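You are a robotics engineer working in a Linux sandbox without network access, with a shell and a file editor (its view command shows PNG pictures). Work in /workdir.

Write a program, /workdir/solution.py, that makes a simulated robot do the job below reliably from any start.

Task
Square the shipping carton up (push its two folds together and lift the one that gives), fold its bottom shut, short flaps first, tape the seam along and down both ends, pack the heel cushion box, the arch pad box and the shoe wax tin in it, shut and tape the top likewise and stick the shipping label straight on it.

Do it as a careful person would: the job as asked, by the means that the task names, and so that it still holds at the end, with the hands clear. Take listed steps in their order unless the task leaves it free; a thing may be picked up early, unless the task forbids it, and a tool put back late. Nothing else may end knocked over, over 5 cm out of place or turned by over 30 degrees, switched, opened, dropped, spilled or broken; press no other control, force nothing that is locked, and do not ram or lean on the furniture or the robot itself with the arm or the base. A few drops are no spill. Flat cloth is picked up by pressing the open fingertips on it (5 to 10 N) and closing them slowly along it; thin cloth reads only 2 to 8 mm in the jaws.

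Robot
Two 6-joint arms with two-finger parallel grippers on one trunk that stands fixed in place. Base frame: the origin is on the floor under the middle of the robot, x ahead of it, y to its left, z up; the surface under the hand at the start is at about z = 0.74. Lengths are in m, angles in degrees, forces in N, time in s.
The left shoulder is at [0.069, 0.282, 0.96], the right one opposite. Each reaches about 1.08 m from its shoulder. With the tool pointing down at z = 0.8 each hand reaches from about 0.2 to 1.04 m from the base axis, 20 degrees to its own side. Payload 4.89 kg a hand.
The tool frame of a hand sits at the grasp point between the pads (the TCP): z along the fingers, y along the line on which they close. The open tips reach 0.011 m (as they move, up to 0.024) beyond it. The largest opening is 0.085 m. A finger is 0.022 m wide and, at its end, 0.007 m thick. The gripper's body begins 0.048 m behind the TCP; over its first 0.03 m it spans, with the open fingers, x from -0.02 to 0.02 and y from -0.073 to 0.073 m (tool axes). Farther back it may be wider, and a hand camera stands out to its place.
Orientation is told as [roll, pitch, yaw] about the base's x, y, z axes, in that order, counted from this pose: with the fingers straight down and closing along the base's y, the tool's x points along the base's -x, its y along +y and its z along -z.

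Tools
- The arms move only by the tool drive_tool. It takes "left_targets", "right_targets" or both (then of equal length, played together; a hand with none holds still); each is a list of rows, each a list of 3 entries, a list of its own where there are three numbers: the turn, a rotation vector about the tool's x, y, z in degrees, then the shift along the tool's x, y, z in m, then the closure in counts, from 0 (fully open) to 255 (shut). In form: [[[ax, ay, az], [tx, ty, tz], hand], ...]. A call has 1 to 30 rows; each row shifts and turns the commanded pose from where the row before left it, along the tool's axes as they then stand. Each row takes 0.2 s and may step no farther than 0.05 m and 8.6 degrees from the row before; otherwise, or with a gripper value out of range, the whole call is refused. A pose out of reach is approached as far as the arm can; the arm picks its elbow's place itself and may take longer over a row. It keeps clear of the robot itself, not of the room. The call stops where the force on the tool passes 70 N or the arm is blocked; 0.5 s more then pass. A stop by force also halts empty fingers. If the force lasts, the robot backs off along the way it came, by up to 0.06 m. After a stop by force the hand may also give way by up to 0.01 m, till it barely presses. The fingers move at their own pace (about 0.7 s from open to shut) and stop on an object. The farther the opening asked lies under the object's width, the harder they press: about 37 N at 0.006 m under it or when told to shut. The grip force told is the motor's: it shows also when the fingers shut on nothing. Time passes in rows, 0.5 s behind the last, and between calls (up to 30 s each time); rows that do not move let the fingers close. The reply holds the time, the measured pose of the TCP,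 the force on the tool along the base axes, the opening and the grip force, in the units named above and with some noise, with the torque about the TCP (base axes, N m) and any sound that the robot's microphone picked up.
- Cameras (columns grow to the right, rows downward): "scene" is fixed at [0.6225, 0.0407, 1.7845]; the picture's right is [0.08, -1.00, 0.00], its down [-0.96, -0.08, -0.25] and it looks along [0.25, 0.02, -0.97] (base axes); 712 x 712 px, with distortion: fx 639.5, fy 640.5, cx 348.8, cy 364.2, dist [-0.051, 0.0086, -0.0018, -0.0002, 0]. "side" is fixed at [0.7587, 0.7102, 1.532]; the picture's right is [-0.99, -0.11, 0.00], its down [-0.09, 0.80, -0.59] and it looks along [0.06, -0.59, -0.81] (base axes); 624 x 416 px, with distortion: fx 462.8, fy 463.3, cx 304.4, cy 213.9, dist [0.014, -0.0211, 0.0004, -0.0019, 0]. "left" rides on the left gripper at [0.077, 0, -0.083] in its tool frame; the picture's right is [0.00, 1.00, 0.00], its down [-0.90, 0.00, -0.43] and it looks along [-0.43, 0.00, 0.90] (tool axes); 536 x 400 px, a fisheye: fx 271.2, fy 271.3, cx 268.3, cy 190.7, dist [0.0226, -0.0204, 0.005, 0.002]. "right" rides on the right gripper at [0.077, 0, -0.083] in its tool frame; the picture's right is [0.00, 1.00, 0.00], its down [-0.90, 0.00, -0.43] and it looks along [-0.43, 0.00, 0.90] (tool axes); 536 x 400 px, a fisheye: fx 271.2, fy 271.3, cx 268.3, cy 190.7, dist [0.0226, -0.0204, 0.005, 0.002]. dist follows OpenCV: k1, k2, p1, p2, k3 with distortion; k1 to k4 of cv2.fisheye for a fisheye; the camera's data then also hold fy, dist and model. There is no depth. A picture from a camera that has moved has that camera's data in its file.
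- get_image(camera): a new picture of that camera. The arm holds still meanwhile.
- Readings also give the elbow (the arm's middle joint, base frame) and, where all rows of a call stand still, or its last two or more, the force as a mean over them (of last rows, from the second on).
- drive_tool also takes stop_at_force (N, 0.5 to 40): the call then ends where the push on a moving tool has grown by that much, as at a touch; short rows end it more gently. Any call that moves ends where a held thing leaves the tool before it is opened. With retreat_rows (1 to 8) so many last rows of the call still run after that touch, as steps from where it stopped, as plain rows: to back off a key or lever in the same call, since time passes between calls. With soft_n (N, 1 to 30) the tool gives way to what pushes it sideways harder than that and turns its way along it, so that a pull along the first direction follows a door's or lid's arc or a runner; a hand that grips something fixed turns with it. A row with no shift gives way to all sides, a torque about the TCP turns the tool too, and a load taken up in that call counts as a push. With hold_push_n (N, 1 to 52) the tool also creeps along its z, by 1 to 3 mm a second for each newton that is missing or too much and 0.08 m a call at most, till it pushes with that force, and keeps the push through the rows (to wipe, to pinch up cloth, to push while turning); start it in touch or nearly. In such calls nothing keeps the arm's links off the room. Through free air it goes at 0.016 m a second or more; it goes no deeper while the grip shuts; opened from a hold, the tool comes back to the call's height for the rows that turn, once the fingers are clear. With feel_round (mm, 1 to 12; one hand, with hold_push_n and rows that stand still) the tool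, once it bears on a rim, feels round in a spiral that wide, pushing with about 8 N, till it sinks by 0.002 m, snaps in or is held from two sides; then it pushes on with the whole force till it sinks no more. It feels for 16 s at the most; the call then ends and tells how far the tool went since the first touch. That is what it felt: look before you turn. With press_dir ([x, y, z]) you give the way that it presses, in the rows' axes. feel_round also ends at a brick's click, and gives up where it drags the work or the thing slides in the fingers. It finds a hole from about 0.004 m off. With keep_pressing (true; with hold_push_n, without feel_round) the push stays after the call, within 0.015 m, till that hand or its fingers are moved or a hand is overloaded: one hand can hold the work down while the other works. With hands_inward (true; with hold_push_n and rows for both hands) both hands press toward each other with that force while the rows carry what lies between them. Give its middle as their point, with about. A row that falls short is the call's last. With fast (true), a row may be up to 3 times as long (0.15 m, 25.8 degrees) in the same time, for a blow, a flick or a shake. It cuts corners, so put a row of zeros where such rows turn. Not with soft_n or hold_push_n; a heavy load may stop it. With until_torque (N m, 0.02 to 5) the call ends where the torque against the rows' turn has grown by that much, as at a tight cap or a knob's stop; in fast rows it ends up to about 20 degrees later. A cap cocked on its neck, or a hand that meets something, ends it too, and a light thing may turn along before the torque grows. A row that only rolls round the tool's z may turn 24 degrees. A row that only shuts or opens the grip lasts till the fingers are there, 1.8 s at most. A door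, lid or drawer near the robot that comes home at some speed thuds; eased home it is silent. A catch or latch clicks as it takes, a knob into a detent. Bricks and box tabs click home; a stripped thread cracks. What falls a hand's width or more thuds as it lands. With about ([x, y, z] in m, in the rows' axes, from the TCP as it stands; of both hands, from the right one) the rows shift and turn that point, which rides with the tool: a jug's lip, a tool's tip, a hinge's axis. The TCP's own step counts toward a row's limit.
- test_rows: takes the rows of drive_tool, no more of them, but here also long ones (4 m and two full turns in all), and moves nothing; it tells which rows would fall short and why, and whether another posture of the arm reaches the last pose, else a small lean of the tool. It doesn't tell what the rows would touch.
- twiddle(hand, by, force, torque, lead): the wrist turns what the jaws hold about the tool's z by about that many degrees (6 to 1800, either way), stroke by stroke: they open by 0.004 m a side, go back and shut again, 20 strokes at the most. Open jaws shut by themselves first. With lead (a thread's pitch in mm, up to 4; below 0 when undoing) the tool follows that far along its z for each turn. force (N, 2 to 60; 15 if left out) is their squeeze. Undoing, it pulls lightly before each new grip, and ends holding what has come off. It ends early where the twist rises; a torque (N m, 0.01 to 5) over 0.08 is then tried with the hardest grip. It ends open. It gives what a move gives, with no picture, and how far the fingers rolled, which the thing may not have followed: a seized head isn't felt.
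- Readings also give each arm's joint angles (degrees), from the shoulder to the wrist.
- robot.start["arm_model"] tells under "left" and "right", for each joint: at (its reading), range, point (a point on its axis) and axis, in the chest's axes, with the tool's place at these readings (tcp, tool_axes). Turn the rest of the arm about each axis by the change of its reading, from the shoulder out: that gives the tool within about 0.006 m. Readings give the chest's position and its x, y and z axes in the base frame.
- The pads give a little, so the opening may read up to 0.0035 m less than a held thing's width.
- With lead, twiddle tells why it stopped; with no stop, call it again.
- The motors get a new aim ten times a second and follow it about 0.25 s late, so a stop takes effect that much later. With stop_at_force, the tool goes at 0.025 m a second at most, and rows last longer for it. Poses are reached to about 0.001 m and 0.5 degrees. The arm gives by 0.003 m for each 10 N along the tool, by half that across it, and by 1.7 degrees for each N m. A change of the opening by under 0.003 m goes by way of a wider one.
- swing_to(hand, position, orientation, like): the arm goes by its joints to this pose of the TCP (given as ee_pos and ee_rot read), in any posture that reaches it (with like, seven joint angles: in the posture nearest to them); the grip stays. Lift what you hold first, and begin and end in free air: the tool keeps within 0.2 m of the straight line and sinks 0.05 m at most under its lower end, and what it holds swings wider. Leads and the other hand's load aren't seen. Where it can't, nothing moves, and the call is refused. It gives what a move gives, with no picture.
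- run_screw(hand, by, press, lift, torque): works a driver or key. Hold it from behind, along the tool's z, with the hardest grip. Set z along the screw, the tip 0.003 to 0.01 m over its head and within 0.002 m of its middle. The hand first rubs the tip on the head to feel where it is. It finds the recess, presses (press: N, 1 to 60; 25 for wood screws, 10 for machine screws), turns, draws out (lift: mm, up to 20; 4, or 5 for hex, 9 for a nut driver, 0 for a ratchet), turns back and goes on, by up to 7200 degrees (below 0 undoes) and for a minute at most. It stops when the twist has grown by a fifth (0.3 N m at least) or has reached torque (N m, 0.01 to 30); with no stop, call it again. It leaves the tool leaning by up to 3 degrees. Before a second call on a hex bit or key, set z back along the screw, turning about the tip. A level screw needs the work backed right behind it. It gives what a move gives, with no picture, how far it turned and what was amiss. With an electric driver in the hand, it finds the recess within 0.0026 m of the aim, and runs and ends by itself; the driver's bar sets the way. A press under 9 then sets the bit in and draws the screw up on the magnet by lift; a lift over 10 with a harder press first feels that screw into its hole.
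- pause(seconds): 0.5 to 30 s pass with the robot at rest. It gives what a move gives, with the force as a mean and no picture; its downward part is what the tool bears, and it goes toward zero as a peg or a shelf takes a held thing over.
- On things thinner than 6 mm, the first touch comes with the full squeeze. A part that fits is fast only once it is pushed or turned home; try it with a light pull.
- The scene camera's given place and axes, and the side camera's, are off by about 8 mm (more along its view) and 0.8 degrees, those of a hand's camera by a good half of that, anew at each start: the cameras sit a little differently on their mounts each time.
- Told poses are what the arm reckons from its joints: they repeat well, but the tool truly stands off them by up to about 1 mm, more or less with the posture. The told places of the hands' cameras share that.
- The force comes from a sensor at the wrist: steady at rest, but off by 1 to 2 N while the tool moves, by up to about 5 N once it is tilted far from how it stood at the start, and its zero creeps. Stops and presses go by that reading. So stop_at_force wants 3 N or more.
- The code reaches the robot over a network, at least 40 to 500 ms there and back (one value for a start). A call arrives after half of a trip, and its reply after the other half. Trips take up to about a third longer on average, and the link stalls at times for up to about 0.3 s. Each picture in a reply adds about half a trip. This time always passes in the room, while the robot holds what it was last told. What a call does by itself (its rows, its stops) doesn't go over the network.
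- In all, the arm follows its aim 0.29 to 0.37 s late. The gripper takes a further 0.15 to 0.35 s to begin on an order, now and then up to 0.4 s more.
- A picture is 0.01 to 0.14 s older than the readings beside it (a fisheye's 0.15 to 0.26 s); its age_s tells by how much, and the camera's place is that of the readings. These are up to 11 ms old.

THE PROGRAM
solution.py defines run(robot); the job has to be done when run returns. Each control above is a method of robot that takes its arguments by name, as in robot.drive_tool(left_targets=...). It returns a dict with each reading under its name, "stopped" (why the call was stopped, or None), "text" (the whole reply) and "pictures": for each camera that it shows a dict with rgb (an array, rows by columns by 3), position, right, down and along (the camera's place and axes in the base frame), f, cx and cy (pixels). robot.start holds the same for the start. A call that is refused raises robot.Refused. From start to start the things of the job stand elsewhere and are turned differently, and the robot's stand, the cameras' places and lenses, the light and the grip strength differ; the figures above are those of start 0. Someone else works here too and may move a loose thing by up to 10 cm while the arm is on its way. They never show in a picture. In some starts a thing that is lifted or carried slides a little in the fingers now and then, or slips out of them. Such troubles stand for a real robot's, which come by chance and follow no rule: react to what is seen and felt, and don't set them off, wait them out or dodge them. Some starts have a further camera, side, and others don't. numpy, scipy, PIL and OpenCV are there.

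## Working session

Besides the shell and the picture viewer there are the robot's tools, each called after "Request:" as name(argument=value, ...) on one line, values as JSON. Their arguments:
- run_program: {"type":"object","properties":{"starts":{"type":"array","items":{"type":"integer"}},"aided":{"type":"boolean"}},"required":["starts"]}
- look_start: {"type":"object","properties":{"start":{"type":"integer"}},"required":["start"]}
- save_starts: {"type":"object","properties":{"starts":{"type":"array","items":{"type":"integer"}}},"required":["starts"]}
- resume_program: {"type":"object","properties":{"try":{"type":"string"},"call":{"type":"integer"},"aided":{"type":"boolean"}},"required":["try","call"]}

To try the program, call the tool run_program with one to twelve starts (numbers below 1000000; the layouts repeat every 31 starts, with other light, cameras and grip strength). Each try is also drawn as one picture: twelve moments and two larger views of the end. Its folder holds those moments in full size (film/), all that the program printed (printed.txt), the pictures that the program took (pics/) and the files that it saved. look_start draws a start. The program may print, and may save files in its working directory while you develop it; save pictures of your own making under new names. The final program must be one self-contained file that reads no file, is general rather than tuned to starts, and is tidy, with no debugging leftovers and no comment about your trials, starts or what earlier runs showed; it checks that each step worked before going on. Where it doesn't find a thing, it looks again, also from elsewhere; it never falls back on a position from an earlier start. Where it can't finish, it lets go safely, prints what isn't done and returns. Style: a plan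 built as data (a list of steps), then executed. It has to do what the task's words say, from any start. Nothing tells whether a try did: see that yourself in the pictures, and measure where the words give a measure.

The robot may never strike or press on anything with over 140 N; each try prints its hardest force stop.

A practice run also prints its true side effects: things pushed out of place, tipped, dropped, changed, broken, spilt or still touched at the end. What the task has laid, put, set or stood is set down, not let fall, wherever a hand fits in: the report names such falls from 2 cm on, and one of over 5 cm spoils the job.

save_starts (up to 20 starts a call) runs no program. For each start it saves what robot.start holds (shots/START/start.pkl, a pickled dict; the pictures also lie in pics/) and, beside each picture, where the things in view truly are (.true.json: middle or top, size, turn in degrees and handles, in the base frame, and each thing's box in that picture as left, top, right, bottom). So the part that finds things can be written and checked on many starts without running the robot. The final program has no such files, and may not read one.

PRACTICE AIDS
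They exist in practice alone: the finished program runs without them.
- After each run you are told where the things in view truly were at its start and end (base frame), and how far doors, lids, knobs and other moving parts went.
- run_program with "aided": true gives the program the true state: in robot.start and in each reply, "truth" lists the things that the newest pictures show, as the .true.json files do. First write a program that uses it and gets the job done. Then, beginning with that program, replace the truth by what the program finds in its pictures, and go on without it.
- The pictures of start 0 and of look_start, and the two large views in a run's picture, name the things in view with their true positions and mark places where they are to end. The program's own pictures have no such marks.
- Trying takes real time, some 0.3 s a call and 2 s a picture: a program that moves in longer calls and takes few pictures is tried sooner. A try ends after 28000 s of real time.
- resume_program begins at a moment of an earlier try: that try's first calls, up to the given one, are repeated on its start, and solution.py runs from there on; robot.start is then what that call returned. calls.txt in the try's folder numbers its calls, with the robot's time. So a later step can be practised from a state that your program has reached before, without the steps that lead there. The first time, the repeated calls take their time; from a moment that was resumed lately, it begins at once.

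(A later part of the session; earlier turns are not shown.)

```bash
cd /workdir; cat dev/sight.py
```

```text
# ------------------------------------------------------------------ shapes

BOARD, LENGTH, WIDTH, FLAP = 0.0035, 0.22, 0.18, 0.09
SHORT_HINGE, LONG_HINGE = 0.047, 0.051
HALF_LENGTH, HALF_WIDTH, HALF_HEIGHT = LENGTH / 2 + BOARD, WIDTH / 2 + BOARD, LONG_HINGE + BOARD / 2
LYING, BOTTOM_UP, TURNED, TOP_UP = 0, 90, 180, 270
FLAPS_OPEN, SHORT_FOLDED, LONG_FOLDED, FLAPS_SHUT = FLAP_STATES = (0, 0), (72, 0), (85, 50), (90, 90)
LABEL_LENGTH, LABEL_WIDTH, FEEDER_HEIGHT = 0.138, 0.092, 0.075
ORDER_BOARD = vec(0.15, 0.22, 0.009)
ROLL, HANDLE, GUN_HEIGHT = vec(-0.1052, 0.0618, 0), vec(-0.2232, 0.0357, 0), 0.029
SQUARE = np.array([[[-1, -1, z], [1, -1, z], [1, 1, z], [-1, 1, z]] for z in (-1, 1)]) / 2
ROUND = np.array([[[cosd(a), sind(a), z] for a in range(0, 360, 12)] for z in (-1, 1)]) / 2

Part = namedtuple('Part', 'corners colour outlined', defaults=(None, True))


def block(centre, size, R=EYE, form=SQUARE):
    return centre + (form * size) @ R.T


def placed(parts, origin, R):
    return [part._replace(corners=origin + part.corners @ R.T) for part in parts]


def all_corners(parts):
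    return np.vstack([part.corners.reshape(-1, 3) for part in parts])


def carton_parts(shear, bottom, top):
    """Walls and flaps round the carton's middle: x toward its top, y along it, z from front to back."""
    slant = vec(0, -cosd(shear), sind(shear))
    parts = []
    for sign in (-1, 1):
        for is_long, along, out, middle in ((0, slant, np.cross(slant, X), Y * LENGTH / 2), (1, Y, Z, slant * WIDTH / 2)):
            length, hinge = (LENGTH, LONG_HINGE) if is_long else (WIDTH, SHORT_HINGE)
            out, middle = sign * out, sign * (middle + out * BOARD / 2)
            parts.append(Part(block(middle, (2 * hinge, length + 0.002, BOARD), np.column_stack([X, along, out])), 'card'))
            for end, angles in ((-X, bottom), (X, top)):
                c, s = cosd(angles[is_long]), sind(angles[is_long])
                axes = np.column_stack([end * c - out * s, along, out * c + end * s])
                centre = middle + end * hinge + axes[:, 0] * FLAP / 2
                parts.append(Part(block(centre, (FLAP, length - 0.005, BOARD), axes), 'card'))
    return parts


class Thing:
    """Something on the bench: place is x, y, yaw and whatever else its shape depends on."""
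    spread, grain, least_share = (0.05, 0.05, 30), 0.008, 0.6
    turns = np.arange(-90, 90, 12)

    def __init__(self, name, *place):
        self.name, self.place = name, np.array(place or (0, 0, 0), float)
        self.elsewhere = []

    def foot(self):
        return vec(self.place[0], self.place[1], TABLE)

    def middle(self):
        return all_corners(self.parts()).mean(0)

    def axes(self):
        return yawed(self.place[2])

    def parts(self, place=None):
        place = self.place if place is None else place
        return placed(self.shape(*place[3:]), vec(place[0], place[1], TABLE), yawed(place[2]))

    def is_near(self, place, distance, angle):
        return np.linalg.norm(self.place[:2] - place[:2]) < distance and abs(wrap(self.place[2] - place[2])) < angle

    def other_shapes(self):
        """Its place with each other shape that it might have."""
        return []


class Carton(Thing):
    """Its place goes on with the angle between its walls, those of its upper flaps, and how far it is tipped."""
    grain, least_share, turns = 0.012, 0.5, np.arange(-48, 49, 8)
    opened, bottom_shut = False, False

    shear = property(lambda self: self.place[3])
    flaps = property(lambda self: self.place[4:6])
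    tipped = property(lambda self: self.place[6])

    @property
    def spread(self):
        return (0.05, 0.05, 30, 3 if self.bottom_shut else 15 * self.opened) + (15 * self.is_standing(),) * 2

    def is_standing(self):
        return self.tipped in (BOTTOM_UP, TOP_UP)

    def shape(self, shear, short, long, tipped):
        bottom = (short, long) if tipped == BOTTOM_UP else (90 * self.bottom_shut,) * 2
        top = (short, long) if tipped == TOP_UP else (0, 0)
        return placed(carton_parts(shear, bottom, top), Z * self.height(shear, tipped), rot(Y, tipped))

    @staticmethod
    def height(shear, tipped):
        """How high the middle of its walls is over the bench."""
        return {BOTTOM_UP: LONG_HINGE + FLAP, TOP_UP: HALF_HEIGHT}.get(tipped, BOARD + WIDTH / 2 * sind(shear))

    def middle(self):
        return self.foot() + Z * self.height(self.shear, self.tipped)

    def front(self):
        """The middle of the wall on which it lies."""
        return self.foot() + self.axes()[:, 1] * WIDTH / 2 * cosd(self.shear)

    def sheared(self, shear):
        """Its place with the walls at another angle."""
        foot = self.front() - self.axes()[:, 1] * WIDTH / 2 * cosd(shear)
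        return np.r_[foot[:2], self.place[2], shear, self.place[4:]]

    def top(self):
        """Origin and axes of its upper face as it stands: x along the seam, y across it."""
        return self.middle() + Z * HALF_HEIGHT, yawed(self.place[2] + 90)

    def other_shapes(self):
        if self.is_standing():
            return [np.r_[self.place[:4], flaps, self.tipped] for flaps in FLAP_STATES if np.abs(self.flaps - flaps).max() > 15]
        return [self.sheared(shear) for shear in range(5, 100, 15) if self.opened and not self.bottom_shut]


class Article(Thing):
    """A box of the order; its place goes on with the height at which it stands."""
    least_share, most_turn, righting = 0.45, 25, 0

    def __init__(self, name, size, colour):
        super().__init__(name, 0, 0, 0, ORDER_BOARD[2])
        self.size, self.colour = np.array(size), 'printed ' + colour

    def shape(self, lift):
        return [Part(block(Z * (lift + self.size[2] / 2), self.size), self.colour)]


class Tin(Article):
    spread, turns = (0.05, 0.05), np.zeros(1)

    def shape(self, lift):
        return [Part(block(Z * (lift + self.size[2] / 2), self.size, form=ROUND), self.colour),
                Part(block(Z * (lift + self.size[2]), (0.047, 0.047, 0.0004), form=ROUND), 'white')]


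class OrderBoard(Thing):
    def shape(self):
        return [Part(block(Z * ORDER_BOARD[2] / 2, ORDER_BOARD), 'card')]


class Gun(Thing):
    """The tape gun on its side, placed by its roller: x toward its nose, y toward its blade."""
    turns, most_turn, righting = np.arange(-180, 180, 9), 8, 30

    def shape(self):
        return placed([Part(block(ROLL + 0.025 * Z, (0.0708, 0.0708, 0.0004), form=ROUND), 'red'),
                       Part(block(HANDLE, (0.1325, 0.0172, 0.027)), 'red'),
                       Part(block(ROLL, (0.104, 0.104, 0.048), form=ROUND), None, False),
                       Part(block(vec(-0.02, 0.01, 0), (0.064, 0.044, 0.058)), None, False)], Z * GUN_HEIGHT, EYE)


class Label(Thing):
    """The shipping label; its place goes on with the height at which it lies."""
    turns = np.arange(-60, 61, 10)

    def shape(self, height):
        return [Part(block(Z * height, (LABEL_LENGTH, LABEL_WIDTH, 0.0004)), 'white')]


class Feeder(Label):
    """The label feeder, placed by the label that it holds out."""

    def shape(self, height):
        body = block(vec(0.014, 0, height / 2 - 0.0005), (0.118, 0.12, height - 0.001))
        return super().shape(height) + [Part(body, None, False)]


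class Held(Thing):
    """A thing in a hand; its place is how far it has slid along the tool's axes and turned between the pads."""
    spread = (0.02, 0.003, 0.01, 15)

    def __init__(self, thing, grasp, balls):
        super().__init__(thing.name, 0, 0, 0, 0)
        self.thing, self.pose, self.balls = thing, grasp, moved_balls(balls, *grasp.inverse())
        self.gripped = placed(thing.shape(*thing.place[3:]), *grasp.inverse())

    def load(self):
        """The room that it takes up, as balls in the tool frame."""
        return moved_balls(self.balls, self.place[:3], rot(Y, self.place[3]))

    def parts(self, place=None):
        place = self.place if place is None else place
        return placed(placed(self.gripped, place[:3], rot(Y, place[3])), self.pose.p, self.pose.R)

    def other_shapes(self):
        return [vec(0, 0, 0, turn) for turn in (-25, 25, -50, 50)]

    def carrying(self, pose):
        """The hand's pose that brings the thing to where this pose would, had it not slid."""
        R = pose.R @ rot(Y, -np.clip(self.place[3], -self.thing.righting, self.thing.righting))
        return Pose(pose.p - R @ (self.place[:3] * (1, 0, 1)), R, pose.o)


# ------------------------------------------------------------------ vision

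COLOURS = {'card': (1, 0.5, 0, -0.12, 0.3), 'red': (1, -0.4, 0, 0.05, 0.55), 'yellow': (-0.3, 1, 0, 0.47, 0.77),
           'blue': (-0.3, -1, 0, -0.15, 0.25), 'white': (0, -1, 1, -0.2, 0.3)}
MAT_TONE, EDGE_BLUR = vec(-0.3, 0.25, 0), 0.55
CAMERA_SLACK = {'scene': (0.008, 0.8), 'left': (0.005, 0.5), 'right': (0.005, 0.5)}


def ramp(value, low, high):
    return np.clip((value - low) / (high - low), 0, 1)


def faces(corners):
    """Outward normals of a prism's sides, floor and lid, and a point of each."""
    low, high = corners
    edges = np.roll(low, -1, 0) - low
    lid = np.cross(edges[0], edges[1])
    normals, points = np.vstack([np.cross(edges, high[0] - low[0]), lid, lid]), np.vstack([low, low[0], high[0]])
    return normals * np.sign(((points - corners.mean((0, 1))) * normals).sum(1))[:, None], points


def ray_depths(eye, rays, corners):
    """How far each ray goes before it meets a prism."""
    normals, points = faces(corners)
    closing = rays @ normals.T
    depth = ((points - eye) * normals).sum(1) / np.where(closing == 0, 1e-30, closing)
    enter, leave = np.where(closing < 0, depth, 0).max(1), np.where(closing < 0, np.inf, depth).min(1)
    return np.where(enter < leave, enter, np.inf)


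class View:
    """A picture, its camera, and a mask of where the arms leave it free."""

    def __init__(self, name, picture, arms, fixes, mats):
        self.name, self.fixes, self.maps = name, fixes, {}
        self.told = np.array(picture['position']), np.array([picture[k] for k in ('right', 'down', 'along')])
        self.focus, self.centre = vec(picture['f'], picture.get('fy', picture['f'])), vec(picture['cx'], picture['cy'])
        self.fisheye = picture.get('model') == 'fisheye'
        self.dist = np.r_[picture.get('dist', []), np.zeros(5)]
        logs = np.log(cv2.GaussianBlur(np.asarray(picture['rgb'], np.float32), (0, 0), 0.8) + 4)
        self.tone = logs @ np.array([[1, 0, 0], [-1, 1, 1], [0, -1, 0]], np.float32)
        self.free = self.mask(arms)
        if name not in mats:
            mats[name] = self.mat_tone()
        self.tone += (MAT_TONE - mats[name]).astype(np.float32)

    def pose(self, fix=None):
        fix = self.fixes[self.name] if fix is None else fix
        position, axes = self.told
        return position + fix[:3] @ axes, Rotation.from_rotvec(fix[3:], degrees=True).as_matrix() @ axes

    def project(self, points, fix=None):
        position, axes = self.pose(fix)
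        x, y, z = np.moveaxis((points - position) @ axes.T, -1, 0)
        k = self.dist
        if self.fisheye:
            r = np.hypot(x, y) + 1e-12
            a = np.arctan2(r, z)
            b = np.minimum(a * a, 1.8)
            scale = a * (1 + b * (k[0] + b * (k[1] + b * (k[2] + b * k[3])))) / r
            flat = x * scale, y * scale
        else:
            x, y = x / np.maximum(z, 1e-3), y / np.maximum(z, 1e-3)
            b = np.minimum(x * x + y * y, 1)
            scale = 1 + b * (k[0] + b * (k[1] + b * k[4]))
            flat = x * scale + 2 * k[2] * x * y + k[3] * (b + 2 * x * x), y * scale + k[2] * (b + 2 * y * y) + 2 * k[3] * x * y
        return np.stack(flat, -1) * self.focus + self.centre

    def mask(self, arms):
        free = np.zeros(self.tone.shape[:2], np.uint8)
        cv2.circle(free, tuple(self.centre.astype(int)), int(self.focus[0] * (1.03 if self.fisheye else 2)), 1, -1)
        free[:3], free[-3:], free[:, :3], free[:, -3:] = 0, 0, 0, 0
        eye, axes = self.pose()
        rays = arms[:, :3] - eye
        distance = np.linalg.norm(rays, axis=1)
        ahead = (rays @ axes[2] > 0.3 * distance) & (distance > arms[:, 3] + 0.015)
        rays, radius = rays[ahead] / distance[ahead, None], ((arms[:, 3] + 0.004) / distance + 0.008)[ahead]
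        across = np.cross(rays, axes[0])
        rims = rays[:, None] + 2 * radius[:, None, None] * (ROUND[0, ::3, :2] @ np.stack([across, np.cross(rays, across)], 1))
        for rim in self.project(eye + rims):
            cv2.fillConvexPoly(free, rim.clip(-5000, 5000).astype(np.int32), 0)
        return free.astype(np.float32)

    def mat_tone(self):
        """The colour of the green bench mat, which serves as the white balance."""
        grid = np.stack(np.meshgrid(np.arange(0.62, 1.0, 0.01), np.arange(-0.55, 0.6, 0.01), TABLE), -1).reshape(-1, 1, 3)
        pixels = self.project(grid)
        tones = self.read(self.tone, pixels)[self.read(self.free, pixels) > 0.5]
        tones = tones[(tones[:, 1] > np.median(tones[:, 1]) - 0.25) & (tones[:, 2] > np.median(tones[:, 2]) - 0.8)]
        return np.median(tones[tones[:, 0] < np.percentile(tones[:, 0], 40)], axis=0)

    @staticmethod
    def read(image, pixels):
        return cv2.remap(image, pixels.astype(np.float32), None, cv2.INTER_LINEAR)

    def share(self, colour):
        """For each pixel, from 0 to 1, how much it shows of a colour."""
        if colour not in self.maps and colour.startswith('printed '):
            ground = self.share(colour.split()[1])
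            near = cv2.dilate(cv2.blur(ground, (3, 3)), cv2.getStructuringElement(cv2.MORPH_ELLIPSE, (25, 25)))
            both = np.maximum(ground, self.share('white') * ramp(near, 0.2, 0.6))
            self.maps[colour] = cv2.morphologyEx(both, cv2.MORPH_CLOSE, np.ones((3, 3), np.uint8))
        elif colour not in self.maps:
            *weights, low, high = COLOURS[colour]
            lit = ramp(self.tone[..., 2] + np.maximum(self.tone[..., 0], 0)
                       + np.maximum(-self.tone[..., 1], 0), -1.3, -0.9)
            self.maps[colour] = (ramp(self.tone @ np.array(weights), low, high) * lit).astype(np.float32)
        return self.maps[colour]

    def tape_contrast(self, points, normal):
        """How much more amber the inner two of four points on a face are than the outer two; None if they aren't seen."""
        pixels = self.project(points[None])
        if unit(self.pose()[0] - points[1]) @ normal < 0.25 or self.read(self.free, pixels).min() < 0.5:
            return None
        amber = self.read(cv2.blur(self.tone[..., 1], (3, 3)), pixels)[0]
        return amber[1:3].min() - amber[::3].mean()

    def outline(self, parts, others=(), spacing=0.008):
        """Points where a shape stands out against its background, as shares between two of its corners."""
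        eye, rows, first = self.pose()[0], [], 0
        for index, part in enumerate(parts):
            n = part.corners.shape[1]
            if part.outlined:
                normals, points = faces(part.corners)
                front, flat = ((eye - points) * normals).sum(1) > 0, part.corners.reshape(-1, 3)
                for i in range(n):
                    j = (i + 1) % n
                    for a, b, face in ((i, j, n), (n + i, n + j, n + 1), (j, n + j, j)):
                        count = int(np.linalg.norm(flat[a] - flat[b]) / spacing + 0.6) if front[i] != front[face] else 0
                        rows += [(first + a, first + b, (c + 0.5) / count, index) for c in range(count)]
            first += 2 * n
        marks = Marks(self, np.array(rows).reshape(-1, 4), parts)
        colours = np.array([str(part.colour) for part in parts])
        keep = np.ones(len(rows), bool)
        for offset in (0.5, 3):
            rays = marks.points + marks.outward * (offset * marks.pixel)[:, None] - eye
            for part in parts:
                depth = ray_depths(eye, rays, part.corners)
                keep &= (depth == np.inf) | ((depth > 0.97) & (colours[marks.part] != str(part.colour)))
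            for part in others:
                keep &= ray_depths(eye, rays, part.corners) > 0.97
        return Marks(self, marks.rows[keep], parts)


class Marks:
    """Outline points of a shape in one view, and where the picture shows an edge near each."""

    def __init__(self, view, rows, parts):
        self.view, self.rows, self.part = view, rows, rows[:, 3].astype(int)
        self.colours = np.array([str(part.colour) for part in parts])[self.part]
        corners = all_corners(parts)
        self.points = self.at(corners)
        rays = self.points - view.pose()[0]
        self.pixel = np.linalg.norm(rays, axis=1) / view.focus[0]
        self.along = corners[rows[:, 1].astype(int)] - self.points
        outward = np.cross(self.along, rays)
        middles = np.array([part.corners.mean((0, 1)) for part in parts])[self.part]
        side = np.sign(((self.points - middles) * outward).sum(1))
        self.outward = outward * (side / np.linalg.norm(outward, axis=1))[:, None]

    def at(self, corners):
        a, b = corners[self.rows[:, 0].astype(int)], corners[self.rows[:, 1].astype(int)]
        return a + (b - a) * self.rows[:, 2:3]

    def read(self, pixels):
        values = np.zeros(pixels.shape[:2], np.float32)
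        for colour in set(self.colours):
            values[self.colours == colour] = self.view.read(self.view.share(colour), pixels[self.colours == colour])
        return values

    def measure(self, reach):
        """Looks for the edge within reach of each point."""
        view, count = self.view, len(self.rows)
        start = view.project(self.points)
        tangent = view.project(self.points + 0.01 * self.along) - start
        tangent /= np.linalg.norm(tangent, axis=1)[:, None] + 1e-12
        self.normal = tangent[:, ::-1] * (1, -1)
        self.normal *= np.sign(((view.project(self.points + 0.001 * self.outward) - start) * self.normal).sum(1))[:, None]
        steps = np.clip(reach / self.pixel, 3, 40)[:, None] * np.linspace(-2, 2, 49)
        pixels = start[:, None] + steps[..., None] * self.normal[:, None]
        profile = sum(self.read(pixels + shift * tangent[:, None]) for shift in (-1.5, 0, 1.5)) / 3
        sums = np.cumsum(profile, axis=1)
        middle = np.arange(12, 37)
        narrow, wide = ((2 * sums[:, middle] - sums[:, middle - w] - sums[:, middle + w] - profile[:, middle]
                         + profile[:, middle - w]) / w for w in (4, 11))
        best = np.argmax(np.minimum(narrow * 1.5, wide) * (1 - 0.3 * np.linspace(-1, 1, 25) ** 2) + 0.3 * narrow, axis=1)
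        index = np.arange(count)
        near = (best + 12)[:, None] + np.arange(-9, 9)
        drop = np.maximum(profile[index[:, None], near] - profile[index[:, None], near + 1], 0) ** 1.5
        drop *= np.hanning(20)[1:-1]
        offset = ((steps[index[:, None], near] + steps[index[:, None], near + 1]) / 2 * drop).sum(1) / (drop.sum(1) + 1e-9)
        self.edge = start + (offset[:, None] - EDGE_BLUR) * self.normal
        self.seen = view.read(view.free, pixels[:, 16:33:8]).min(1) > 0.5
        self.found = self.seen & (wide[index, best] > 0.25)
        return self

    def errors(self, corners, fix=None):
        """Distances in pixels between the shape's outline and the edges found."""
        return ((self.view.project(self.at(corners), fix) - self.edge) * self.normal).sum(1)[self.found]


Fit = namedtuple('Fit', 'place share firmness seen')


def measured_marks(views, parts, others, reach):
    marks = [view.outline(parts, others) for view in views]
    return [m.measure(reach) for m in marks if len(m.rows)]


def refine(thing, place, views, others=(), rigid=False):
    """Fits a thing's outline to the pictures; tells how much of it agrees and how firmly that fixes the place."""
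    spread = np.array(thing.spread[:3] if rigid else thing.spread, float)
    loose = np.flatnonzero(spread)
    start, offsets = np.array(place, float), np.zeros(len(loose))

    def moved(offsets):
        result = start.copy()
        result[loose] += offsets * spread[loose]
        return result

    for reach in (0.016, 0.008, 0.004):
        marks = measured_marks(views, thing.parts(moved(offsets)), others, reach)
        if sum(m.found.sum() for m in marks) < 8:
            return Fit(start, 0, 0, sum(m.seen.sum() for m in marks))

        def errors(offsets):
            corners = all_corners(thing.parts(moved(offsets)))
            return np.concatenate([m.errors(corners) for m in marks] + [offsets * reach * 400])

        result = least_squares(errors, offsets, loss='soft_l1', f_scale=reach * 100, max_nfev=8, x_scale='jac')
        offsets = result.x.clip(-1.6, 1.6)
    place = moved(offsets)
    corners = all_corners(thing.parts(place))
    good = [np.abs(m.errors(corners)) < np.maximum(1.3, 0.0025 / m.pixel[m.found]) for m in marks]
    normals = np.vstack([m.outward[m.found][g] for m, g in zip(marks, good)])[:, :2]
    seen = sum(m.seen.sum() for m in marks)
    return Fit(place, len(normals) / seen, np.linalg.eigvalsh(normals.T @ normals)[0], seen)


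def best_fit(fit, rivals, lead):
    """A fit, unless a rival agrees clearly better with the pictures."""
    return max([fit, *rivals], key=lambda one: one.share * one.seen / (one.seen + 10) + lead * (one is fit))


def search(thing, views, centre, extent, count=3):
    """The few places round a central one at which the pictures look most like the thing."""
    yaws = centre[2] + thing.turns
    xs, ys = (np.arange(c - e, c + e + 1e-6, thing.grain) for c, e in zip(centre, extent))
    shifts = np.stack(np.meshgrid(xs - centre[0], ys - centre[1], 0.0, indexing='ij'), -1).reshape(-1, 3)
    scores = np.zeros((len(yaws), len(shifts)))
    for score, yaw in zip(scores, yaws):
        parts = thing.parts(np.r_[centre[:2], yaw, centre[3:]])
        for view in views:
            marks = view.outline(parts)
            if len(marks.rows):
                marks = Marks(view, marks.rows[::len(marks.rows) // 28 + 1], parts)
                inner, outer = (view.project((marks.points + side * thing.grain * marks.outward)[:, None] + shifts)
                                for side in (-0.8, 0.8))
                score += ((marks.read(inner) - marks.read(outer)) * view.read(view.free, outer)).mean(0)
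    places = []
    for _ in range(count):
        i, j = np.unravel_index(scores.argmax(), scores.shape)
        places.append(np.r_[centre[:2] + shifts[j, :2], yaws[i], centre[3:]])
        scores[:, np.linalg.norm(shifts - shifts[j], axis=1) < 3 * thing.grain] = -1
    return places


def calibrate(carton, views, fixes):
    """Finds how the cameras truly sit, from several views of the flat carton."""
    names = sorted({view.name for view in views})
    scale = np.array([np.repeat(CAMERA_SLACK[name], 3) for name in names])
    state = np.r_[carton.place[:3], (np.array([fixes[name] for name in names]) / scale).ravel()]
    for reach in (0.02, 0.008, 0.004, 0.003):
        marks = measured_marks(views, carton.parts(), (), reach)

        def errors(state):
            corners = all_corners(carton.parts(np.r_[state[:3], carton.place[3:]]))
            trial = dict(zip(names, state[3:].reshape(-1, 6) * scale))
            return np.concatenate([m.errors(corners, trial[m.view.name]) for m in marks] + [state[3:] * 0.6])

        state = least_squares(errors, state, loss='soft_l1', f_scale=reach * 150, max_nfev=8, x_scale='jac').x
        carton.place[:3] = state[:3]
        fixes.update(zip(names, state[3:].reshape(-1, 6) * scale))
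```

```bash
cd /workdir; cat dev/scene.py
```

```text
# ------------------------------------------------------------------ looking

CAMERA_AT = vec(0.077, 0, -0.083)
BENCH = Blocks([block(vec(1.1, 0, TABLE - 0.1), (1.05, 3, 0.2))])
UNSEEN_THINGS = Blocks([block(vec(1.1, 0, TABLE), (1.05, 3, 0.3))])
WHOLE_BENCH = vec(0.8, 0, TABLE), (0.24, 0.6)
AZIMUTHS = {'left': (150, 110, 185, 80), 'right': (235, 265, 200, 290)}


def camera_pose(eye, target, o=OPEN):
    """The pose in which a hand's camera looks from eye at target, past the fingers."""
    z = unit(target - eye)
    R = frame(z, -z * (1, 1, 0)) @ rot(Y, 19)
    return Pose(eye - R @ CAMERA_AT, R, o)


def back_of_bench(x, y):
    """What the arms keep out of: the instruction card and the stand, behind x and to the right of y."""
    return Blocks([block(vec(x + 0.2, y - 1, 0.9), (0.4, 2, 0.32)), block(vec(1.35, 0, 0.9), (0.4, 3, 0.32))])


class Bench:
    """The things of the job, and the looking that keeps their places up to date."""

    def __init__(self, rig):
        self.rig, self.mats = rig, {}
        self.fixes = {name: np.zeros(6) for name in CAMERA_SLACK}
        self.carton = Carton('carton', 0.8, 0.03, 0, 2, *FLAPS_OPEN, LYING)
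        self.gun = Gun('tape gun', 0, 0, 90)
        self.feeder = Feeder('label feeder', 0, 0, 0, FEEDER_HEIGHT)
        self.board = OrderBoard('order board')
        self.goods = {article.name: article for article in (
            Article('heel cushion box', (0.11, 0.052, 0.036), 'blue'),
            Article('arch pad box', (0.12, 0.046, 0.03), 'yellow'),
            Tin('shoe wax tin', (0.055, 0.055, 0.025), 'red'))}
        self.things, self.settled, self.missing = [], [], []
        self.surveyed, self.side = False, 0
        self.back = back_of_bench(1.02, 1.0)
        rig.room = {'bench': UNSEEN_THINGS, 'back': self.back}

    def map_room(self):
        self.rig.room = {thing.name: Blocks([part.corners for part in thing.parts()]) for thing in self.things}
        self.rig.room.update(bench=BENCH, back=self.back)

    def shoot(self, *cameras):
        rig = self.rig
        rig.pause()
        arms = [arm_balls(h, joints(h, rig.measured(h)), rig.opening(h)) for h in HANDS]
        loaded = np.vstack(arms + [rig.body(h) for h in HANDS])
        return [View(name, rig.robot.get_image(camera=name)['pictures'][name],
                     np.vstack(arms) if name in HANDS else loaded, self.fixes, self.mats) for name in cameras]

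    def others(self, thing):
        return [part for other in self.things if other is not thing for part in other.parts()]

    def is_packed(self, article):
        local = (article.foot() - self.carton.foot()) @ self.carton.top()[1]
        return self.carton.tipped == TOP_UP and (np.abs(local[:2]) < (LENGTH / 2, WIDTH / 2)).all()

    def floor_under(self, article):
        on_board = (np.abs((article.foot() - self.board.foot()) @ self.board.axes()) < ORDER_BOARD / 2).all()
        return 2 * BOARD if self.is_packed(article) else ORDER_BOARD[2] * (on_board or not self.surveyed)

    def locate(self, thing, views, rigid=False, region=None):
        """Fits a thing to the views, near its last place or anywhere in a region; tells whether it is there.

        A rigid fit only follows a thing of known shape, and leaves one that is out of view where it was."""
        others = self.others(thing)

        def fits(places):
            return [refine(thing, place, views, others, rigid) for place in places]

        if region:
            fit, areas = Fit(thing.place, 0, 0, 0), [(np.r_[region[0][:2], thing.place[2:]], region[1])]
        else:
            fit, *rivals = fits([thing.place] + ([] if rigid else thing.other_shapes()))
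            if rigid and fit.seen < 25:
                return True
            fit = best_fit(fit, rivals, 0.05)
            areas = [(place, (0.13, 0.13)) for place in (fit.place, *thing.elsewhere)]
        for area in areas:
            if fit.share < 0.75:
                fit = best_fit(fit, [found for found in fits(search(thing, views, *area)) if found.firmness >= 6], 0.1)
        if fit.share < thing.least_share or (fit.firmness < 6 and not rigid):
            return False
        thing.place, thing.elsewhere = fit.place, []
        if isinstance(thing, Article):
            thing.place[3] = self.floor_under(thing)
        return True

    def viewpoints(self, target, hands, turn=0, azimuths=AZIMUTHS, away=0.26, up=0.32):
        """Poses from which the hands' cameras see a point."""
        rig, goals = self.rig, {}
        for hand in hands:
            other = OTHER[hand]
            beside = {other: goals.get(other, rig.aim[other])} if other in goals or other not in hands else {}
            poses = [camera_pose(target + yawed(a) @ X * away * far + Z * up, target)
                     for far in (1, 0.7) for a in np.roll(azimuths[hand], -turn)]
            with suppress(Failure):
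                goals[hand] = rig.choose(poses, lambda pose: [{hand: pose, **beside}])
        require(goals, 'there is no room to look from')
        return goals

    def find(self, thing):
        """Looks at a thing with the empty hands, from other sides if it isn't found; returns the views."""
        self.map_room()
        for turn in range(3):
            goals = self.viewpoints(thing.middle(), [h for h in HANDS if self.rig.load[h] is None], turn + self.side)
            self.rig.travel(goals)
            views = self.shoot('scene', *goals)
            if self.locate(thing, views) or (turn and self.locate(thing, views, region=WHOLE_BENCH)):
                for other in self.things:
                    if other is not thing and other not in self.settled + self.missing:
                        self.locate(other, views, rigid=True)
                self.map_room()
                return views
        raise Failure('the %s is not to be seen' % thing.name)

    def approach(self, thing, goals, margin=0.025):
        """Brings hands to poses near a thing and makes sure that it is still there; returns the views."""
        before = thing.place.copy()
        self.rig.travel(goals, margin)
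        views = self.shoot('scene', *goals)
        stayed = self.locate(thing, views, rigid=True) and thing.is_near(before, 0.012, 5)
        self.map_room()
        if not stayed:
            self.missing.append(thing)
            raise Failure('the %s is no longer where it was' % thing.name)
        return views

    def survey(self):
        """Finds everything on the bench, and with the flat carton's help how the cameras sit."""
        rig, carton = self.rig, self.carton
        self.things = []
        self.fixes.update({name: np.zeros(6) for name in CAMERA_SLACK})
        rig.travel({h: camera_pose(vec(0.55, 0.03 + 0.3 * SIDE[h], 1.2), vec(0.82, 0.03 + 0.28 * SIDE[h], TABLE))
                    for h in HANDS})
        views = self.shoot('scene', *HANDS)
        carton.place = search(carton, views, np.r_[0.8, 0.03, 0, carton.place[3:]], (0.14, 0.26), 1)[0]
        for turn in (1, 2):
            azimuths = {'left': (105, 160, 130), 'right': (200, 255, 230)}
            rig.travel(self.viewpoints(carton.foot(), HANDS, turn - 1 + self.side, azimuths, 0.24, 0.37))
            views += self.shoot(*HANDS)
        calibrate(carton, views, self.fixes)
        require(refine(carton, carton.place, views).share > 0.75, 'the flat carton is not to be seen')
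        self.things.append(carton)
        for side, things in ((-1, [self.gun, self.feeder]), (1, [*self.goods.values(), self.board])):
            for thing in things:
                region = carton.foot() + Y * 0.35 * side, (0.22, 0.26)
                require(self.locate(thing, views, region=region) or self.hunt(thing, region),
                        'the %s is not to be seen' % thing.name)
                self.things.append(thing)
        self.back = back_of_bench(max(1.02, self.gun.place[0] + 0.07), carton.place[1] + 0.27)
        self.surveyed = True
        self.map_room()

    def hunt(self, thing, region):
        """Looks for a thing in a region from other sides."""
        hand = HANDS[int(region[0][1] < 0)]
        for turn in range(3):
            self.rig.travel(self.viewpoints(region[0], [hand], turn, up=0.4))
            if self.locate(thing, self.shoot('scene', hand), region=region):
                return True
        return False
```

```bash
cd /workdir; sed -n 1,350p dev/job.py
```

```text
# -------------------------------------------------------------- hand poses

WORK_X, WORK_YAW = 0.735, 50
ACROSS = yawed(-90) @ DOWN
PARKED = {hand: Pose(vec(0.62, 0.42 * SIDE[hand], 1.08), DOWN, OPEN) for hand in HANDS}
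GUN_GRASP = Pose(vec(-0.185, 0.035, 0), frame(vec(sind(10), 0, -cosd(10)), X), 0.0)
GUN_BALLS = np.vstack([balls_along((0, 0, -0.016), (0, 0, 0.016), 0.011),
                       balls_along((-0.16, 0.035, 0), (-0.28, 0.035, 0), 0.016),
                       *(balls_along((-0.025, 0.02, k), (-0.06, 0.04, k), 0.016) for k in (-0.012, 0.012)),
                       np.c_[block(ROLL, (0.08, 0.08, 0.034), form=ROUND)[:, ::2].reshape(-1, 3), np.full(30, 0.014)]])

# The right wall's angle as the carton opens, the right hand's lean and the push of both hands in N.
OPENING_ARC = ((10, 4, 32), (18, 2, 25), (25, 0, 20), (35, -5, 16), (50, -10, 11), (65, -15, 7))
BESIDE_FOLDS, LEAST_OPENING = (0, 4, -7), 11

# The roller's way: along the seam and over the top face in mm, and the gun's steepness.
TAPE_UP = ((-117, -31, 100), (-117, -4, 100), (-118, 5, 97), (-115, 10, 93), (-109, 11, 88), (-106, 7, 85), (-80, 6, 83))
TAPE_FIRST_HALF = ((-50, 6, 80), (-20, 6, 75))
TAPE_SECOND_HALF = ((30, 5, 55), (80, 4.5, 34), (95, 5, 8), (108, 4.5, 2))
TAPE_ROUND_EDGE = ((117, 0, 0), (121, -7, 0), (122, -14, 0))
TAPE_START, TAPE_END, TAPE_BASE = (-122, -44, 100), (122, -42, 0), 0.0012

# The label's pinched end as it is laid: angle and distance from its far edge, and the hand's pitch.
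LABEL_ARC = ((55, 0.135, 30), (51, 0.12, 30), (45, 0.119, 28), (32, 0.12, 28), (20, 0.121, 28), (12, 0.121, 28),
             (7, 0.119, 28))
LABEL_PINCH, LABEL_EDGE = 0.016, vec(-LABEL_LENGTH / 2, 0.038, TAPE_BASE)
LABEL_PEEL = (0, 0.01), (0.001, 0.02), (0.005, 0.04), (0.012, 0.06), (0.02, 0.09), (0.02, 0.13)


def touch_pose(point, normal, R, o=0.0):
    """The fingertips just touch the plane through a point, from the side that its normal faces."""
    return Pose.tip(point + normal * (0.011 * abs(R[:, 0] @ normal) + (0.007 + o / 2) * abs(R[:, 1] @ normal)), R, o)


def leaning(lean, camera):
    """Axes of a hand that points down, its wrist leaning toward a level vector by its length in degrees."""
    angle = np.linalg.norm(lean)
    return frame(-Z * cosd(angle) - lean * (sind(angle) / max(angle, 1e-9)), camera)


def flap_pose(hinge, out, angle, radius, R, o=0.0, away=0.0):
    """The fingertips on the outside of a flap that is folded inward by an angle."""
    along, normal = Z * cosd(angle) - out * sind(angle), out * cosd(angle) + Z * sind(angle)
    return touch_pose(hinge + along * radius + normal * (BOARD + away), normal, R, o)


def wall_pose(hand, splay, pitch, flip, raised, away):
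    """Both fingertips against an end wall, as seen from the middle of the carton."""
    out = Y * SIDE[hand]
    R = frame(vec(cosd(pitch), 0, -sind(pitch)) * cosd(splay) - out * sind(splay), out * flip)
    return Pose.tip(out * (HALF_LENGTH + away) + R[:, 0] * flip * 0.011 + raised, R, 0.05)


def fold_poses(angle, lean, push, pitch=0):
    """The hands at the two folds of the lying carton, as seen from the middle of its lowest wall."""
    R = rot(X, lean) @ rot(Y, -pitch) @ ACROSS
    fold = vec(0, -LENGTH / 2 - WIDTH * cosd(angle), BOARD + WIDTH * sind(angle))
    overlap = 0.006 * (angle > 0) + 0.026 * sind(pitch)
    return {'left': Pose.tip(vec(0, LENGTH / 2 + 0.013 - push * SIDE_GIVE, 0.0015), ACROSS, 0.052),
            'right': Pose.tip(fold - R[:, 0] * (0.013 - push * SIDE_GIVE) + R[:, 2] * overlap, R, 0.052)}


def bending_pose(angle, pitch, away=0.0):
    """The right fingertips against the right wall of the lying carton."""
    along, out = vec(0, -cosd(angle), sind(angle)), vec(0, -sind(angle), -cosd(angle))
    tip = along * WIDTH - Y * 0.014 - Z * 0.02 if angle < 90 else along * 0.16 + out * 0.003 - Y * 0.011
    return Pose.tip(vec(0, -LENGTH / 2 - away, 0.003) + tip, rot(Y, -pitch) @ ACROSS)


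def roller_pose(along, up, steepness):
    """The hand that holds the gun's roller at a place given in mm, as seen from the middle of the seam."""
    nose = -vec(cosd(steepness), 0, sind(steepness))
    return GUN_GRASP.placed(vec(along / 1000, 0, up / 1000 + TAPE_BASE), np.column_stack([nose, np.cross(Y, nose), Y]))


def pinch_pose(point, ahead, pitch, o=0.0):
    """One finger under a sheet and one over it."""
    return Pose.tip(point, frame(ahead * cosd(pitch) - Z * sind(pitch), np.cross(ahead, Z))).opened(o)


def laying_pose(angle, distance, pitch):
    """The hand that lays the label, as seen from the middle of the seam."""
    return pinch_pose(LABEL_EDGE + vec(cosd(angle), 0, sind(angle)) * distance, -X, pitch)


def at(origin, Q, station):
    return {hand: pose.placed(origin, Q) for hand, pose in station.items()}


# --------------------------------------------------------------------- job

class Job:
    """The steps of the job. Each one looks, acts, and checks what it did."""

    def __init__(self, robot):
        self.rig = Rig(robot)
        self.bench = Bench(self.rig)
        self.carton = self.bench.carton
        self.held = dict.fromkeys(HANDS)
        self.homes = {}

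    def survey(self):
        self.bench.survey()

    def room_at(self, balls, place):
        moved = moved_balls(balls, vec(place[0], place[1], TABLE), yawed(place[2]))
        return self.rig.room_gap(moved, ('bench', 'carton'))

    # ---- squaring up

    def sliding_way(self):
        """Places through which the flat carton slides to where the hands have room at its folds; none if they have."""
        start = self.carton.place[:3]
        corners = block(Z * 0.004, (2 * (LONG_HINGE + FLAP), LENGTH + WIDTH + BOARD, 0))[0]
        rim = np.vstack([balls_along(a, b, 0.002) for a, b in zip(corners, np.roll(corners, 1, 0))])
        hands = np.vstack([moved_balls(hand_balls(pose.o), pose.p + Y * WIDTH / 2, pose.R)
                           for pose in fold_poses(*BESIDE_FOLDS).values()])
        needed = np.vstack([rim, hands[hands[:, 2] < 0.12]])
        if 0.735 < start[0] < 0.81 and abs(start[2]) < 10 and self.room_at(needed, start) > 0.008:
            return []

        def merit(place):
            return (min(self.room_at(needed, place), 0.018) - 0.05 * abs(place[0] - 0.75) - 0.0002 * abs(place[2])
                    - 0.02 * abs(place[1] - 0.04))

        goal = vec(*max(product(np.arange(0.75, 0.812, 0.015), start[1] + np.arange(-0.1, 0.1, 0.004), (-7, 0, 7)), key=merit))
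        nudges = np.array(list(product((0, -0.004, 0.004, -0.008, 0.008), (0, -0.004, 0.004, -0.008, 0.008), [0])))
        way = [start]
        for left in range(max(4, int(abs(goal[2] - start[2]) / 3)) + 2, 1, -1):
            ahead = way[-1] + (goal - way[-1]) / left
            way.append(ahead + max(nudges, key=lambda n: min(self.room_at(rim, ahead + n), 0.008) - 0.1 * np.abs(n).sum()))
        return way[1:] + [goal]

    def make_room(self):
        """Slides the flat carton, under the fingertips, to where both folds can be reached."""
        rig, carton, way = self.rig, self.carton, self.sliding_way()

        def press(place, height, spots):
            return at(vec(place[0], place[1], TABLE + height), yawed(place[2]),
                      {h: Pose.tip(vec(-spots[1], spots[0] * SIDE[h], 0), ACROSS, 0.052) for h in HANDS})

        if not way or carton.shear > LEAST_OPENING:
            return
        spots = rig.choose([(0.15, 0), (0.15, 0.05), (0.15, 0.09), (0.12, 0.09), (0.1, 0.1)],
                           lambda spots: [press(place, 0.1, spots) for place in (carton.place, way[-1])])
        self.bench.approach(carton, press(carton.place, 0.1, spots))
        way = self.sliding_way() or way[-1:]
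        rig.move(press(carton.place, 0.025, spots))
        rig.move(*(press(place, 0.004, spots) for place in (carton.place, carton.place, *way)), step=0.01, turn=3)
        rig.move(press(way[-1], 0.02, spots), press(way[-1], 0.1, spots))
        carton.place[:3] = way[-1]
        self.bench.find(carton)
        require(not self.sliding_way() or carton.is_near(way[-1], 0.008, 3), 'the carton did not slide along')

    def open_up(self):
        """Pushes the two folds together and lifts the one that gives."""
        rig, carton = self.rig, self.carton

        def folds(angle, lean, push, pitch=0, shift=0.0, up=0.0):
            return at(carton.front() + carton.axes() @ vec(0, -shift, up), carton.axes(), fold_poses(angle, lean, push, pitch))

        def arc(pitch, shift):
            return [folds(*way, pitch * ramp(way[0], 18, 50), shift * ramp(way[0], 25, 50)) for way in OPENING_ARC]

        if carton.shear > LEAST_OPENING:
            return
        self.bench.approach(carton, folds(*BESIDE_FOLDS, up=0.11))
        pitch, shift = rig.choose(product((0, 10, 20, 30), (0, 0.025)), lambda option: arc(*option)[3:], ['carton', 'bench'], 0.01)
        rig.move(folds(*BESIDE_FOLDS, up=0.02))
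        lifted = folds(0, 4, 10)
        lifted['right'] += carton.axes() @ vec(0, 0.001, 0.03)
        carton.opened = True
        rig.move(folds(*BESIDE_FOLDS), folds(0, 4, 9), lifted, step=0.007)
        rig.move(arc(pitch, shift)[0], step=0.003, dwell=2)
        rig.move(*arc(pitch, shift)[1:], step=0.012)
        rig.pause(3)
        rig.move(folds(50, -10, 0, pitch, shift), folds(35, -5, -5, pitch, shift), folds(22, 0, -8, pitch, shift, 0.03), step=0.02)
        carton.place[:2] -= shift * carton.axes()[:2, 1]
        carton.place = carton.sheared(17)
        self.bench.find(carton)
        require(carton.shear > LEAST_OPENING, 'the carton did not open')

    def set_square(self):
        """Holds the carton by a flap and bends its walls past square, so that they spring back to it."""
        rig, carton = self.rig, self.carton
        R = rot(Y, -55) @ DOWN

        def pin(back, up):
            return at(carton.front(), carton.axes(), {'left': touch_pose(vec(-0.105 - back, -0.015, BOARD + up), Z, R)})

        def bend(angle, pitch, away=0.0, up=0.0):
            return at(carton.front() + Z * up, carton.axes(), {'right': bending_pose(angle, pitch, away)})

        start = carton.shear
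        pitch = rig.choose((15, 25, 35), lambda pitch: [{**pin(0, 0.02), **bend(a, pitch)} for a in (60, 90, 131)], ['carton'])
        self.bench.approach(carton, {**pin(0.08, 0.04), **bend(start, pitch, 0.008, 0.07)}, margin=0.02)
        rig.move({**pin(0.035, 0.012), **bend(start, pitch, 0.008, 0.03)}, {**pin(0, 0.008), **bend(start, pitch, 0.005)},
                 step=0.03)
        rig.move(pin(0, -0.0045), step=0.005, dwell=1)
        rig.move(*(bend(angle, pitch) for angle in np.linspace(start, 131, 10)), step=0.035)
        rig.pause(8)
        rig.move(*(bend(angle, pitch) for angle in (120, 105, 90, 75)), bend(65, pitch, 0.02), step=0.035)
        rig.move({**pin(0, 0.012), **bend(65, pitch, 0.03, 0.03)}, pin(0.08, 0.04))
        carton.place = carton.sheared(80)
        self.bench.find(carton)
        require(carton.shear > 72, 'the carton does not stay square')

    # ---- turning the carton

    def work_place(self):
        """The place on the bench with the most room round the standing carton."""
        probe = np.array([[0, 0, 0.04, 0], [0.05, 0, 0.04, 0]])
        y = max(np.arange(-0.08, 0.16, 0.005),
                key=lambda y: min(self.room_at(probe, (WORK_X, y, 0)), 0.225) - 0.1 * abs(y - 0.04))
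        return vec(WORK_X, y)

    def carry(self, tipped, yaw):
        """Takes the carton between both hands and sets it down at the work place, tipped and turned."""
        rig, carton = self.rig, self.carton
        tip, goal = tipped - carton.tipped, np.r_[self.work_place(), yaw]

        def way():
            corners = all_corners(carton.shape(90, *carton.place[4:])) - Z * carton.height(90, carton.tipped)
            frames = []
            for share, lift in [(0, 0)] + [(f, 0.014) for f in np.linspace(0, 1, 13)] + [(1, -0.0015)]:
                x, y, turn = carton.place[:3] + (goal - carton.place[:3]) * share
                Q = yawed(turn) @ rot(Y, tip * share)
                frames.append((vec(x, y, TABLE + lift - (corners @ Q[2]).min()), Q))
            return frames

        def hold(frame, away, grips):
            return at(*frame, {h: wall_pose(h, *grip, away) for h, grip in grips.items()})

        def stations(grips):
            return [hold(frames[0], 0.03, grips), hold(frames[-1], 0.025, grips)] + [hold(f, 0, grips) for f in frames[::2]]

        if not tip and carton.is_near(goal, 0.035, 9):
            return
        frames, grips, raised = way(), {}, rot(Y, -tip) @ Z * 0.012 * (tipped == TOP_UP)
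        options = list(product((45, 35, 55, 28, 65), (45, 55, 35, 65, 25) if tip else (60, 75, 45, 90), (1, -1), [raised]))
        for hand in HANDS:
            grips[hand] = rig.choose(options, lambda grip: stations({**grips, hand: grip}), ['carton'])
        self.bench.approach(carton, hold(frames[0], 0.03, grips))
        frames = way()
        rig.move(hold(frames[0], -0.005, grips), step=0.01, dwell=1)
        carton.elsewhere = [carton.place]
        carton.place = np.r_[goal, carton.shear if carton.bottom_shut else 90, FLAPS_OPEN if tip else carton.flaps, tipped]
        rig.move(*(hold(frame, -0.005, grips) for frame in frames[1:-1]), dwell=1)
        rig.move(hold(frames[-1], -0.005, grips), hold(frames[-1], 0.025, grips), step=0.007)
        self.bench.find(carton)
        require(carton.tipped == tipped and carton.is_near(goal, 0.035, 9), 'the carton did not go along')

    def keep_in_place(self):
        """Brings the carton back if it has left the work place."""
        self.carry(self.carton.tipped, WORK_YAW)

    # ---- flaps

    def fold_short_flaps(self, angle):
        """Bends both short flaps past flat, so that they stay down."""
        rig, carton = self.rig, self.carton

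        def flap(hand, pitch, angle, away=0.0):
            origin, Q = carton.top()
            out = Q[:, 0] * SIDE[hand]
            return flap_pose(origin + out * LENGTH / 2 + Z * (SHORT_HINGE - HALF_HEIGHT), out, angle, 0.06,
                             rot(Y, -pitch) @ leaning(out * 15, out), away=away)

        def flaps(angle, away=0.0):
            return {hand: flap(hand, pitch, angle, away) for hand, pitch in pitches.items()}

        self.keep_in_place()
        pitches = {h: rig.choose((15, 22, 30), lambda pitch: [{h: flap(h, pitch, a, 0.025)} for a in (0, 40, 80)], ['carton'])
                   for h in HANDS}
        self.bench.approach(carton, flaps(0, 0.025))
        rig.move(flaps(0), *(flaps(a) for a in np.linspace(15, 95, 7)))
        rig.move(flaps((95 + angle) / 2), flaps(angle), stop_at_force=15)
        rig.pause(4)
        rig.move(*(flaps(a) for a in np.linspace(100, 40, 5)), flaps(30, 0.03))
        carton.flaps[:] = SHORT_FOLDED
        self.bench.find(carton)
        require(carton.flaps[0] > 45, 'the short flaps do not stay down')

    def fold_long_flaps(self):
        """Holds the short flaps down and folds the long ones over them."""
        rig, carton = self.rig, self.carton

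        def press(height):
            R = leaning(Y * (1 + 12 * ramp(height, 0.03, 0.11)), -Y)
            return {'left': touch_pose(vec(0, -0.04 + 0.02 * ramp(height, 0.03, 0.11), height), Z, R, OPEN).placed(*carton.top())}

        def flap(hand, angle, away=0.0, lean=None):
            out, radius = -Y * SIDE[hand], {'left': 0.08, 'right': 0.084}[hand]
            R = leaning(leans[hand] if lean is None else lean, out)
            pose = flap_pose(out * WIDTH / 2 - Z * 0.001, out, angle, radius - (radius - 0.055) * angle / 90, R, 0.05, away)
            return {hand: pose.placed(*carton.top())}

        if carton.flaps[1] > 35:
            return
        self.keep_in_place()
        leans = {'right': Y * 22, 'left': rig.choose([vec(along, -15, 0) for along in (0, 10, 20, 30)],
                                                     lambda lean: [flap('left', a, 0.02, lean) for a in (0, 45, 90)], ['carton'])}
        self.bench.approach(carton, {**press(0.11), **flap('right', 0, 0.025)})
        rig.move(press(0.03), press(-0.028), step=0.025, dwell=1)
        rig.move(*(flap('right', a) for a in (0, 8, 16, 25, 35, 45, 60, 75, 90)), flap('right', 90, -0.004))
        rig.move(press(0.125))
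        rig.travel(flap('left', 0, 0.02))
        rig.move(*(flap('left', a) for a in np.linspace(0, 92, 9)))
        rig.pause(4)
        rig.move(*({**flap('left', a, away), **flap('right', a, away)} for a, away in ((70, 0), (50, 0), (35, 0.03))))
        carton.flaps[:] = LONG_FOLDED
        self.bench.find(carton)
        require(carton.flaps[1] > 35, 'the long flaps do not stay down')

    # ---- taking and setting down

    def take(self, hand, thing, grasps, width, balls):
        """Picks a thing up by one of its grasps; where reach is short, the hand leans and the thing tilts into it."""
        rig, bench, opening = self.rig, self.bench, max(width + 0.02, min(width + 0.033, 0.07))

        def reach(grasp, roll):
            pose = grasp.placed(thing.foot(), thing.axes())
            return Pose(pose.p, pose.R @ rot(X, roll), opening)

        roll, grasp = rig.choose(product((0, -5, 5, -10, 10), grasps),
                                 lambda option: [{hand: reach(*option[::-1]).back(d)} for d in (0, 0.08)],
                                 [thing.name, 'order board', 'bench'], 0.006)
        bench.approach(thing, {hand: reach(grasp, roll).back(0.08)})
        pose = reach(grasp, roll)
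        rig.move({hand: pose.back(0.04)}, step=0.02)
        if rig.move({hand: pose}, stop_at_force=15):
            rig.grip(**{hand: 0.0})
        if abs(rig.opening(hand) - width) > 0.007:
            rig.grip(**{hand: opening})
            bench.missing.append(thing)
            raise Failure('the %s is not in the fingers' % thing.name)
        self.held[hand] = Held(thing, grasp, balls)
        self.homes.setdefault(thing, (pose, thing.place))
        rig.load[hand] = self.held[hand].load()
        bench.things.remove(thing)
        bench.map_room()
        rig.move({hand: rig.aim[hand] + Z * 0.015}, {hand: rig.aim[hand] + vec(-0.01, 0, 0.07)}, step=0.025)
        self.check_hold(hand)

    def is_holding(self, hand):
        return self.rig.opening(hand) > 0.006

    def see_hold(self, hand):
```

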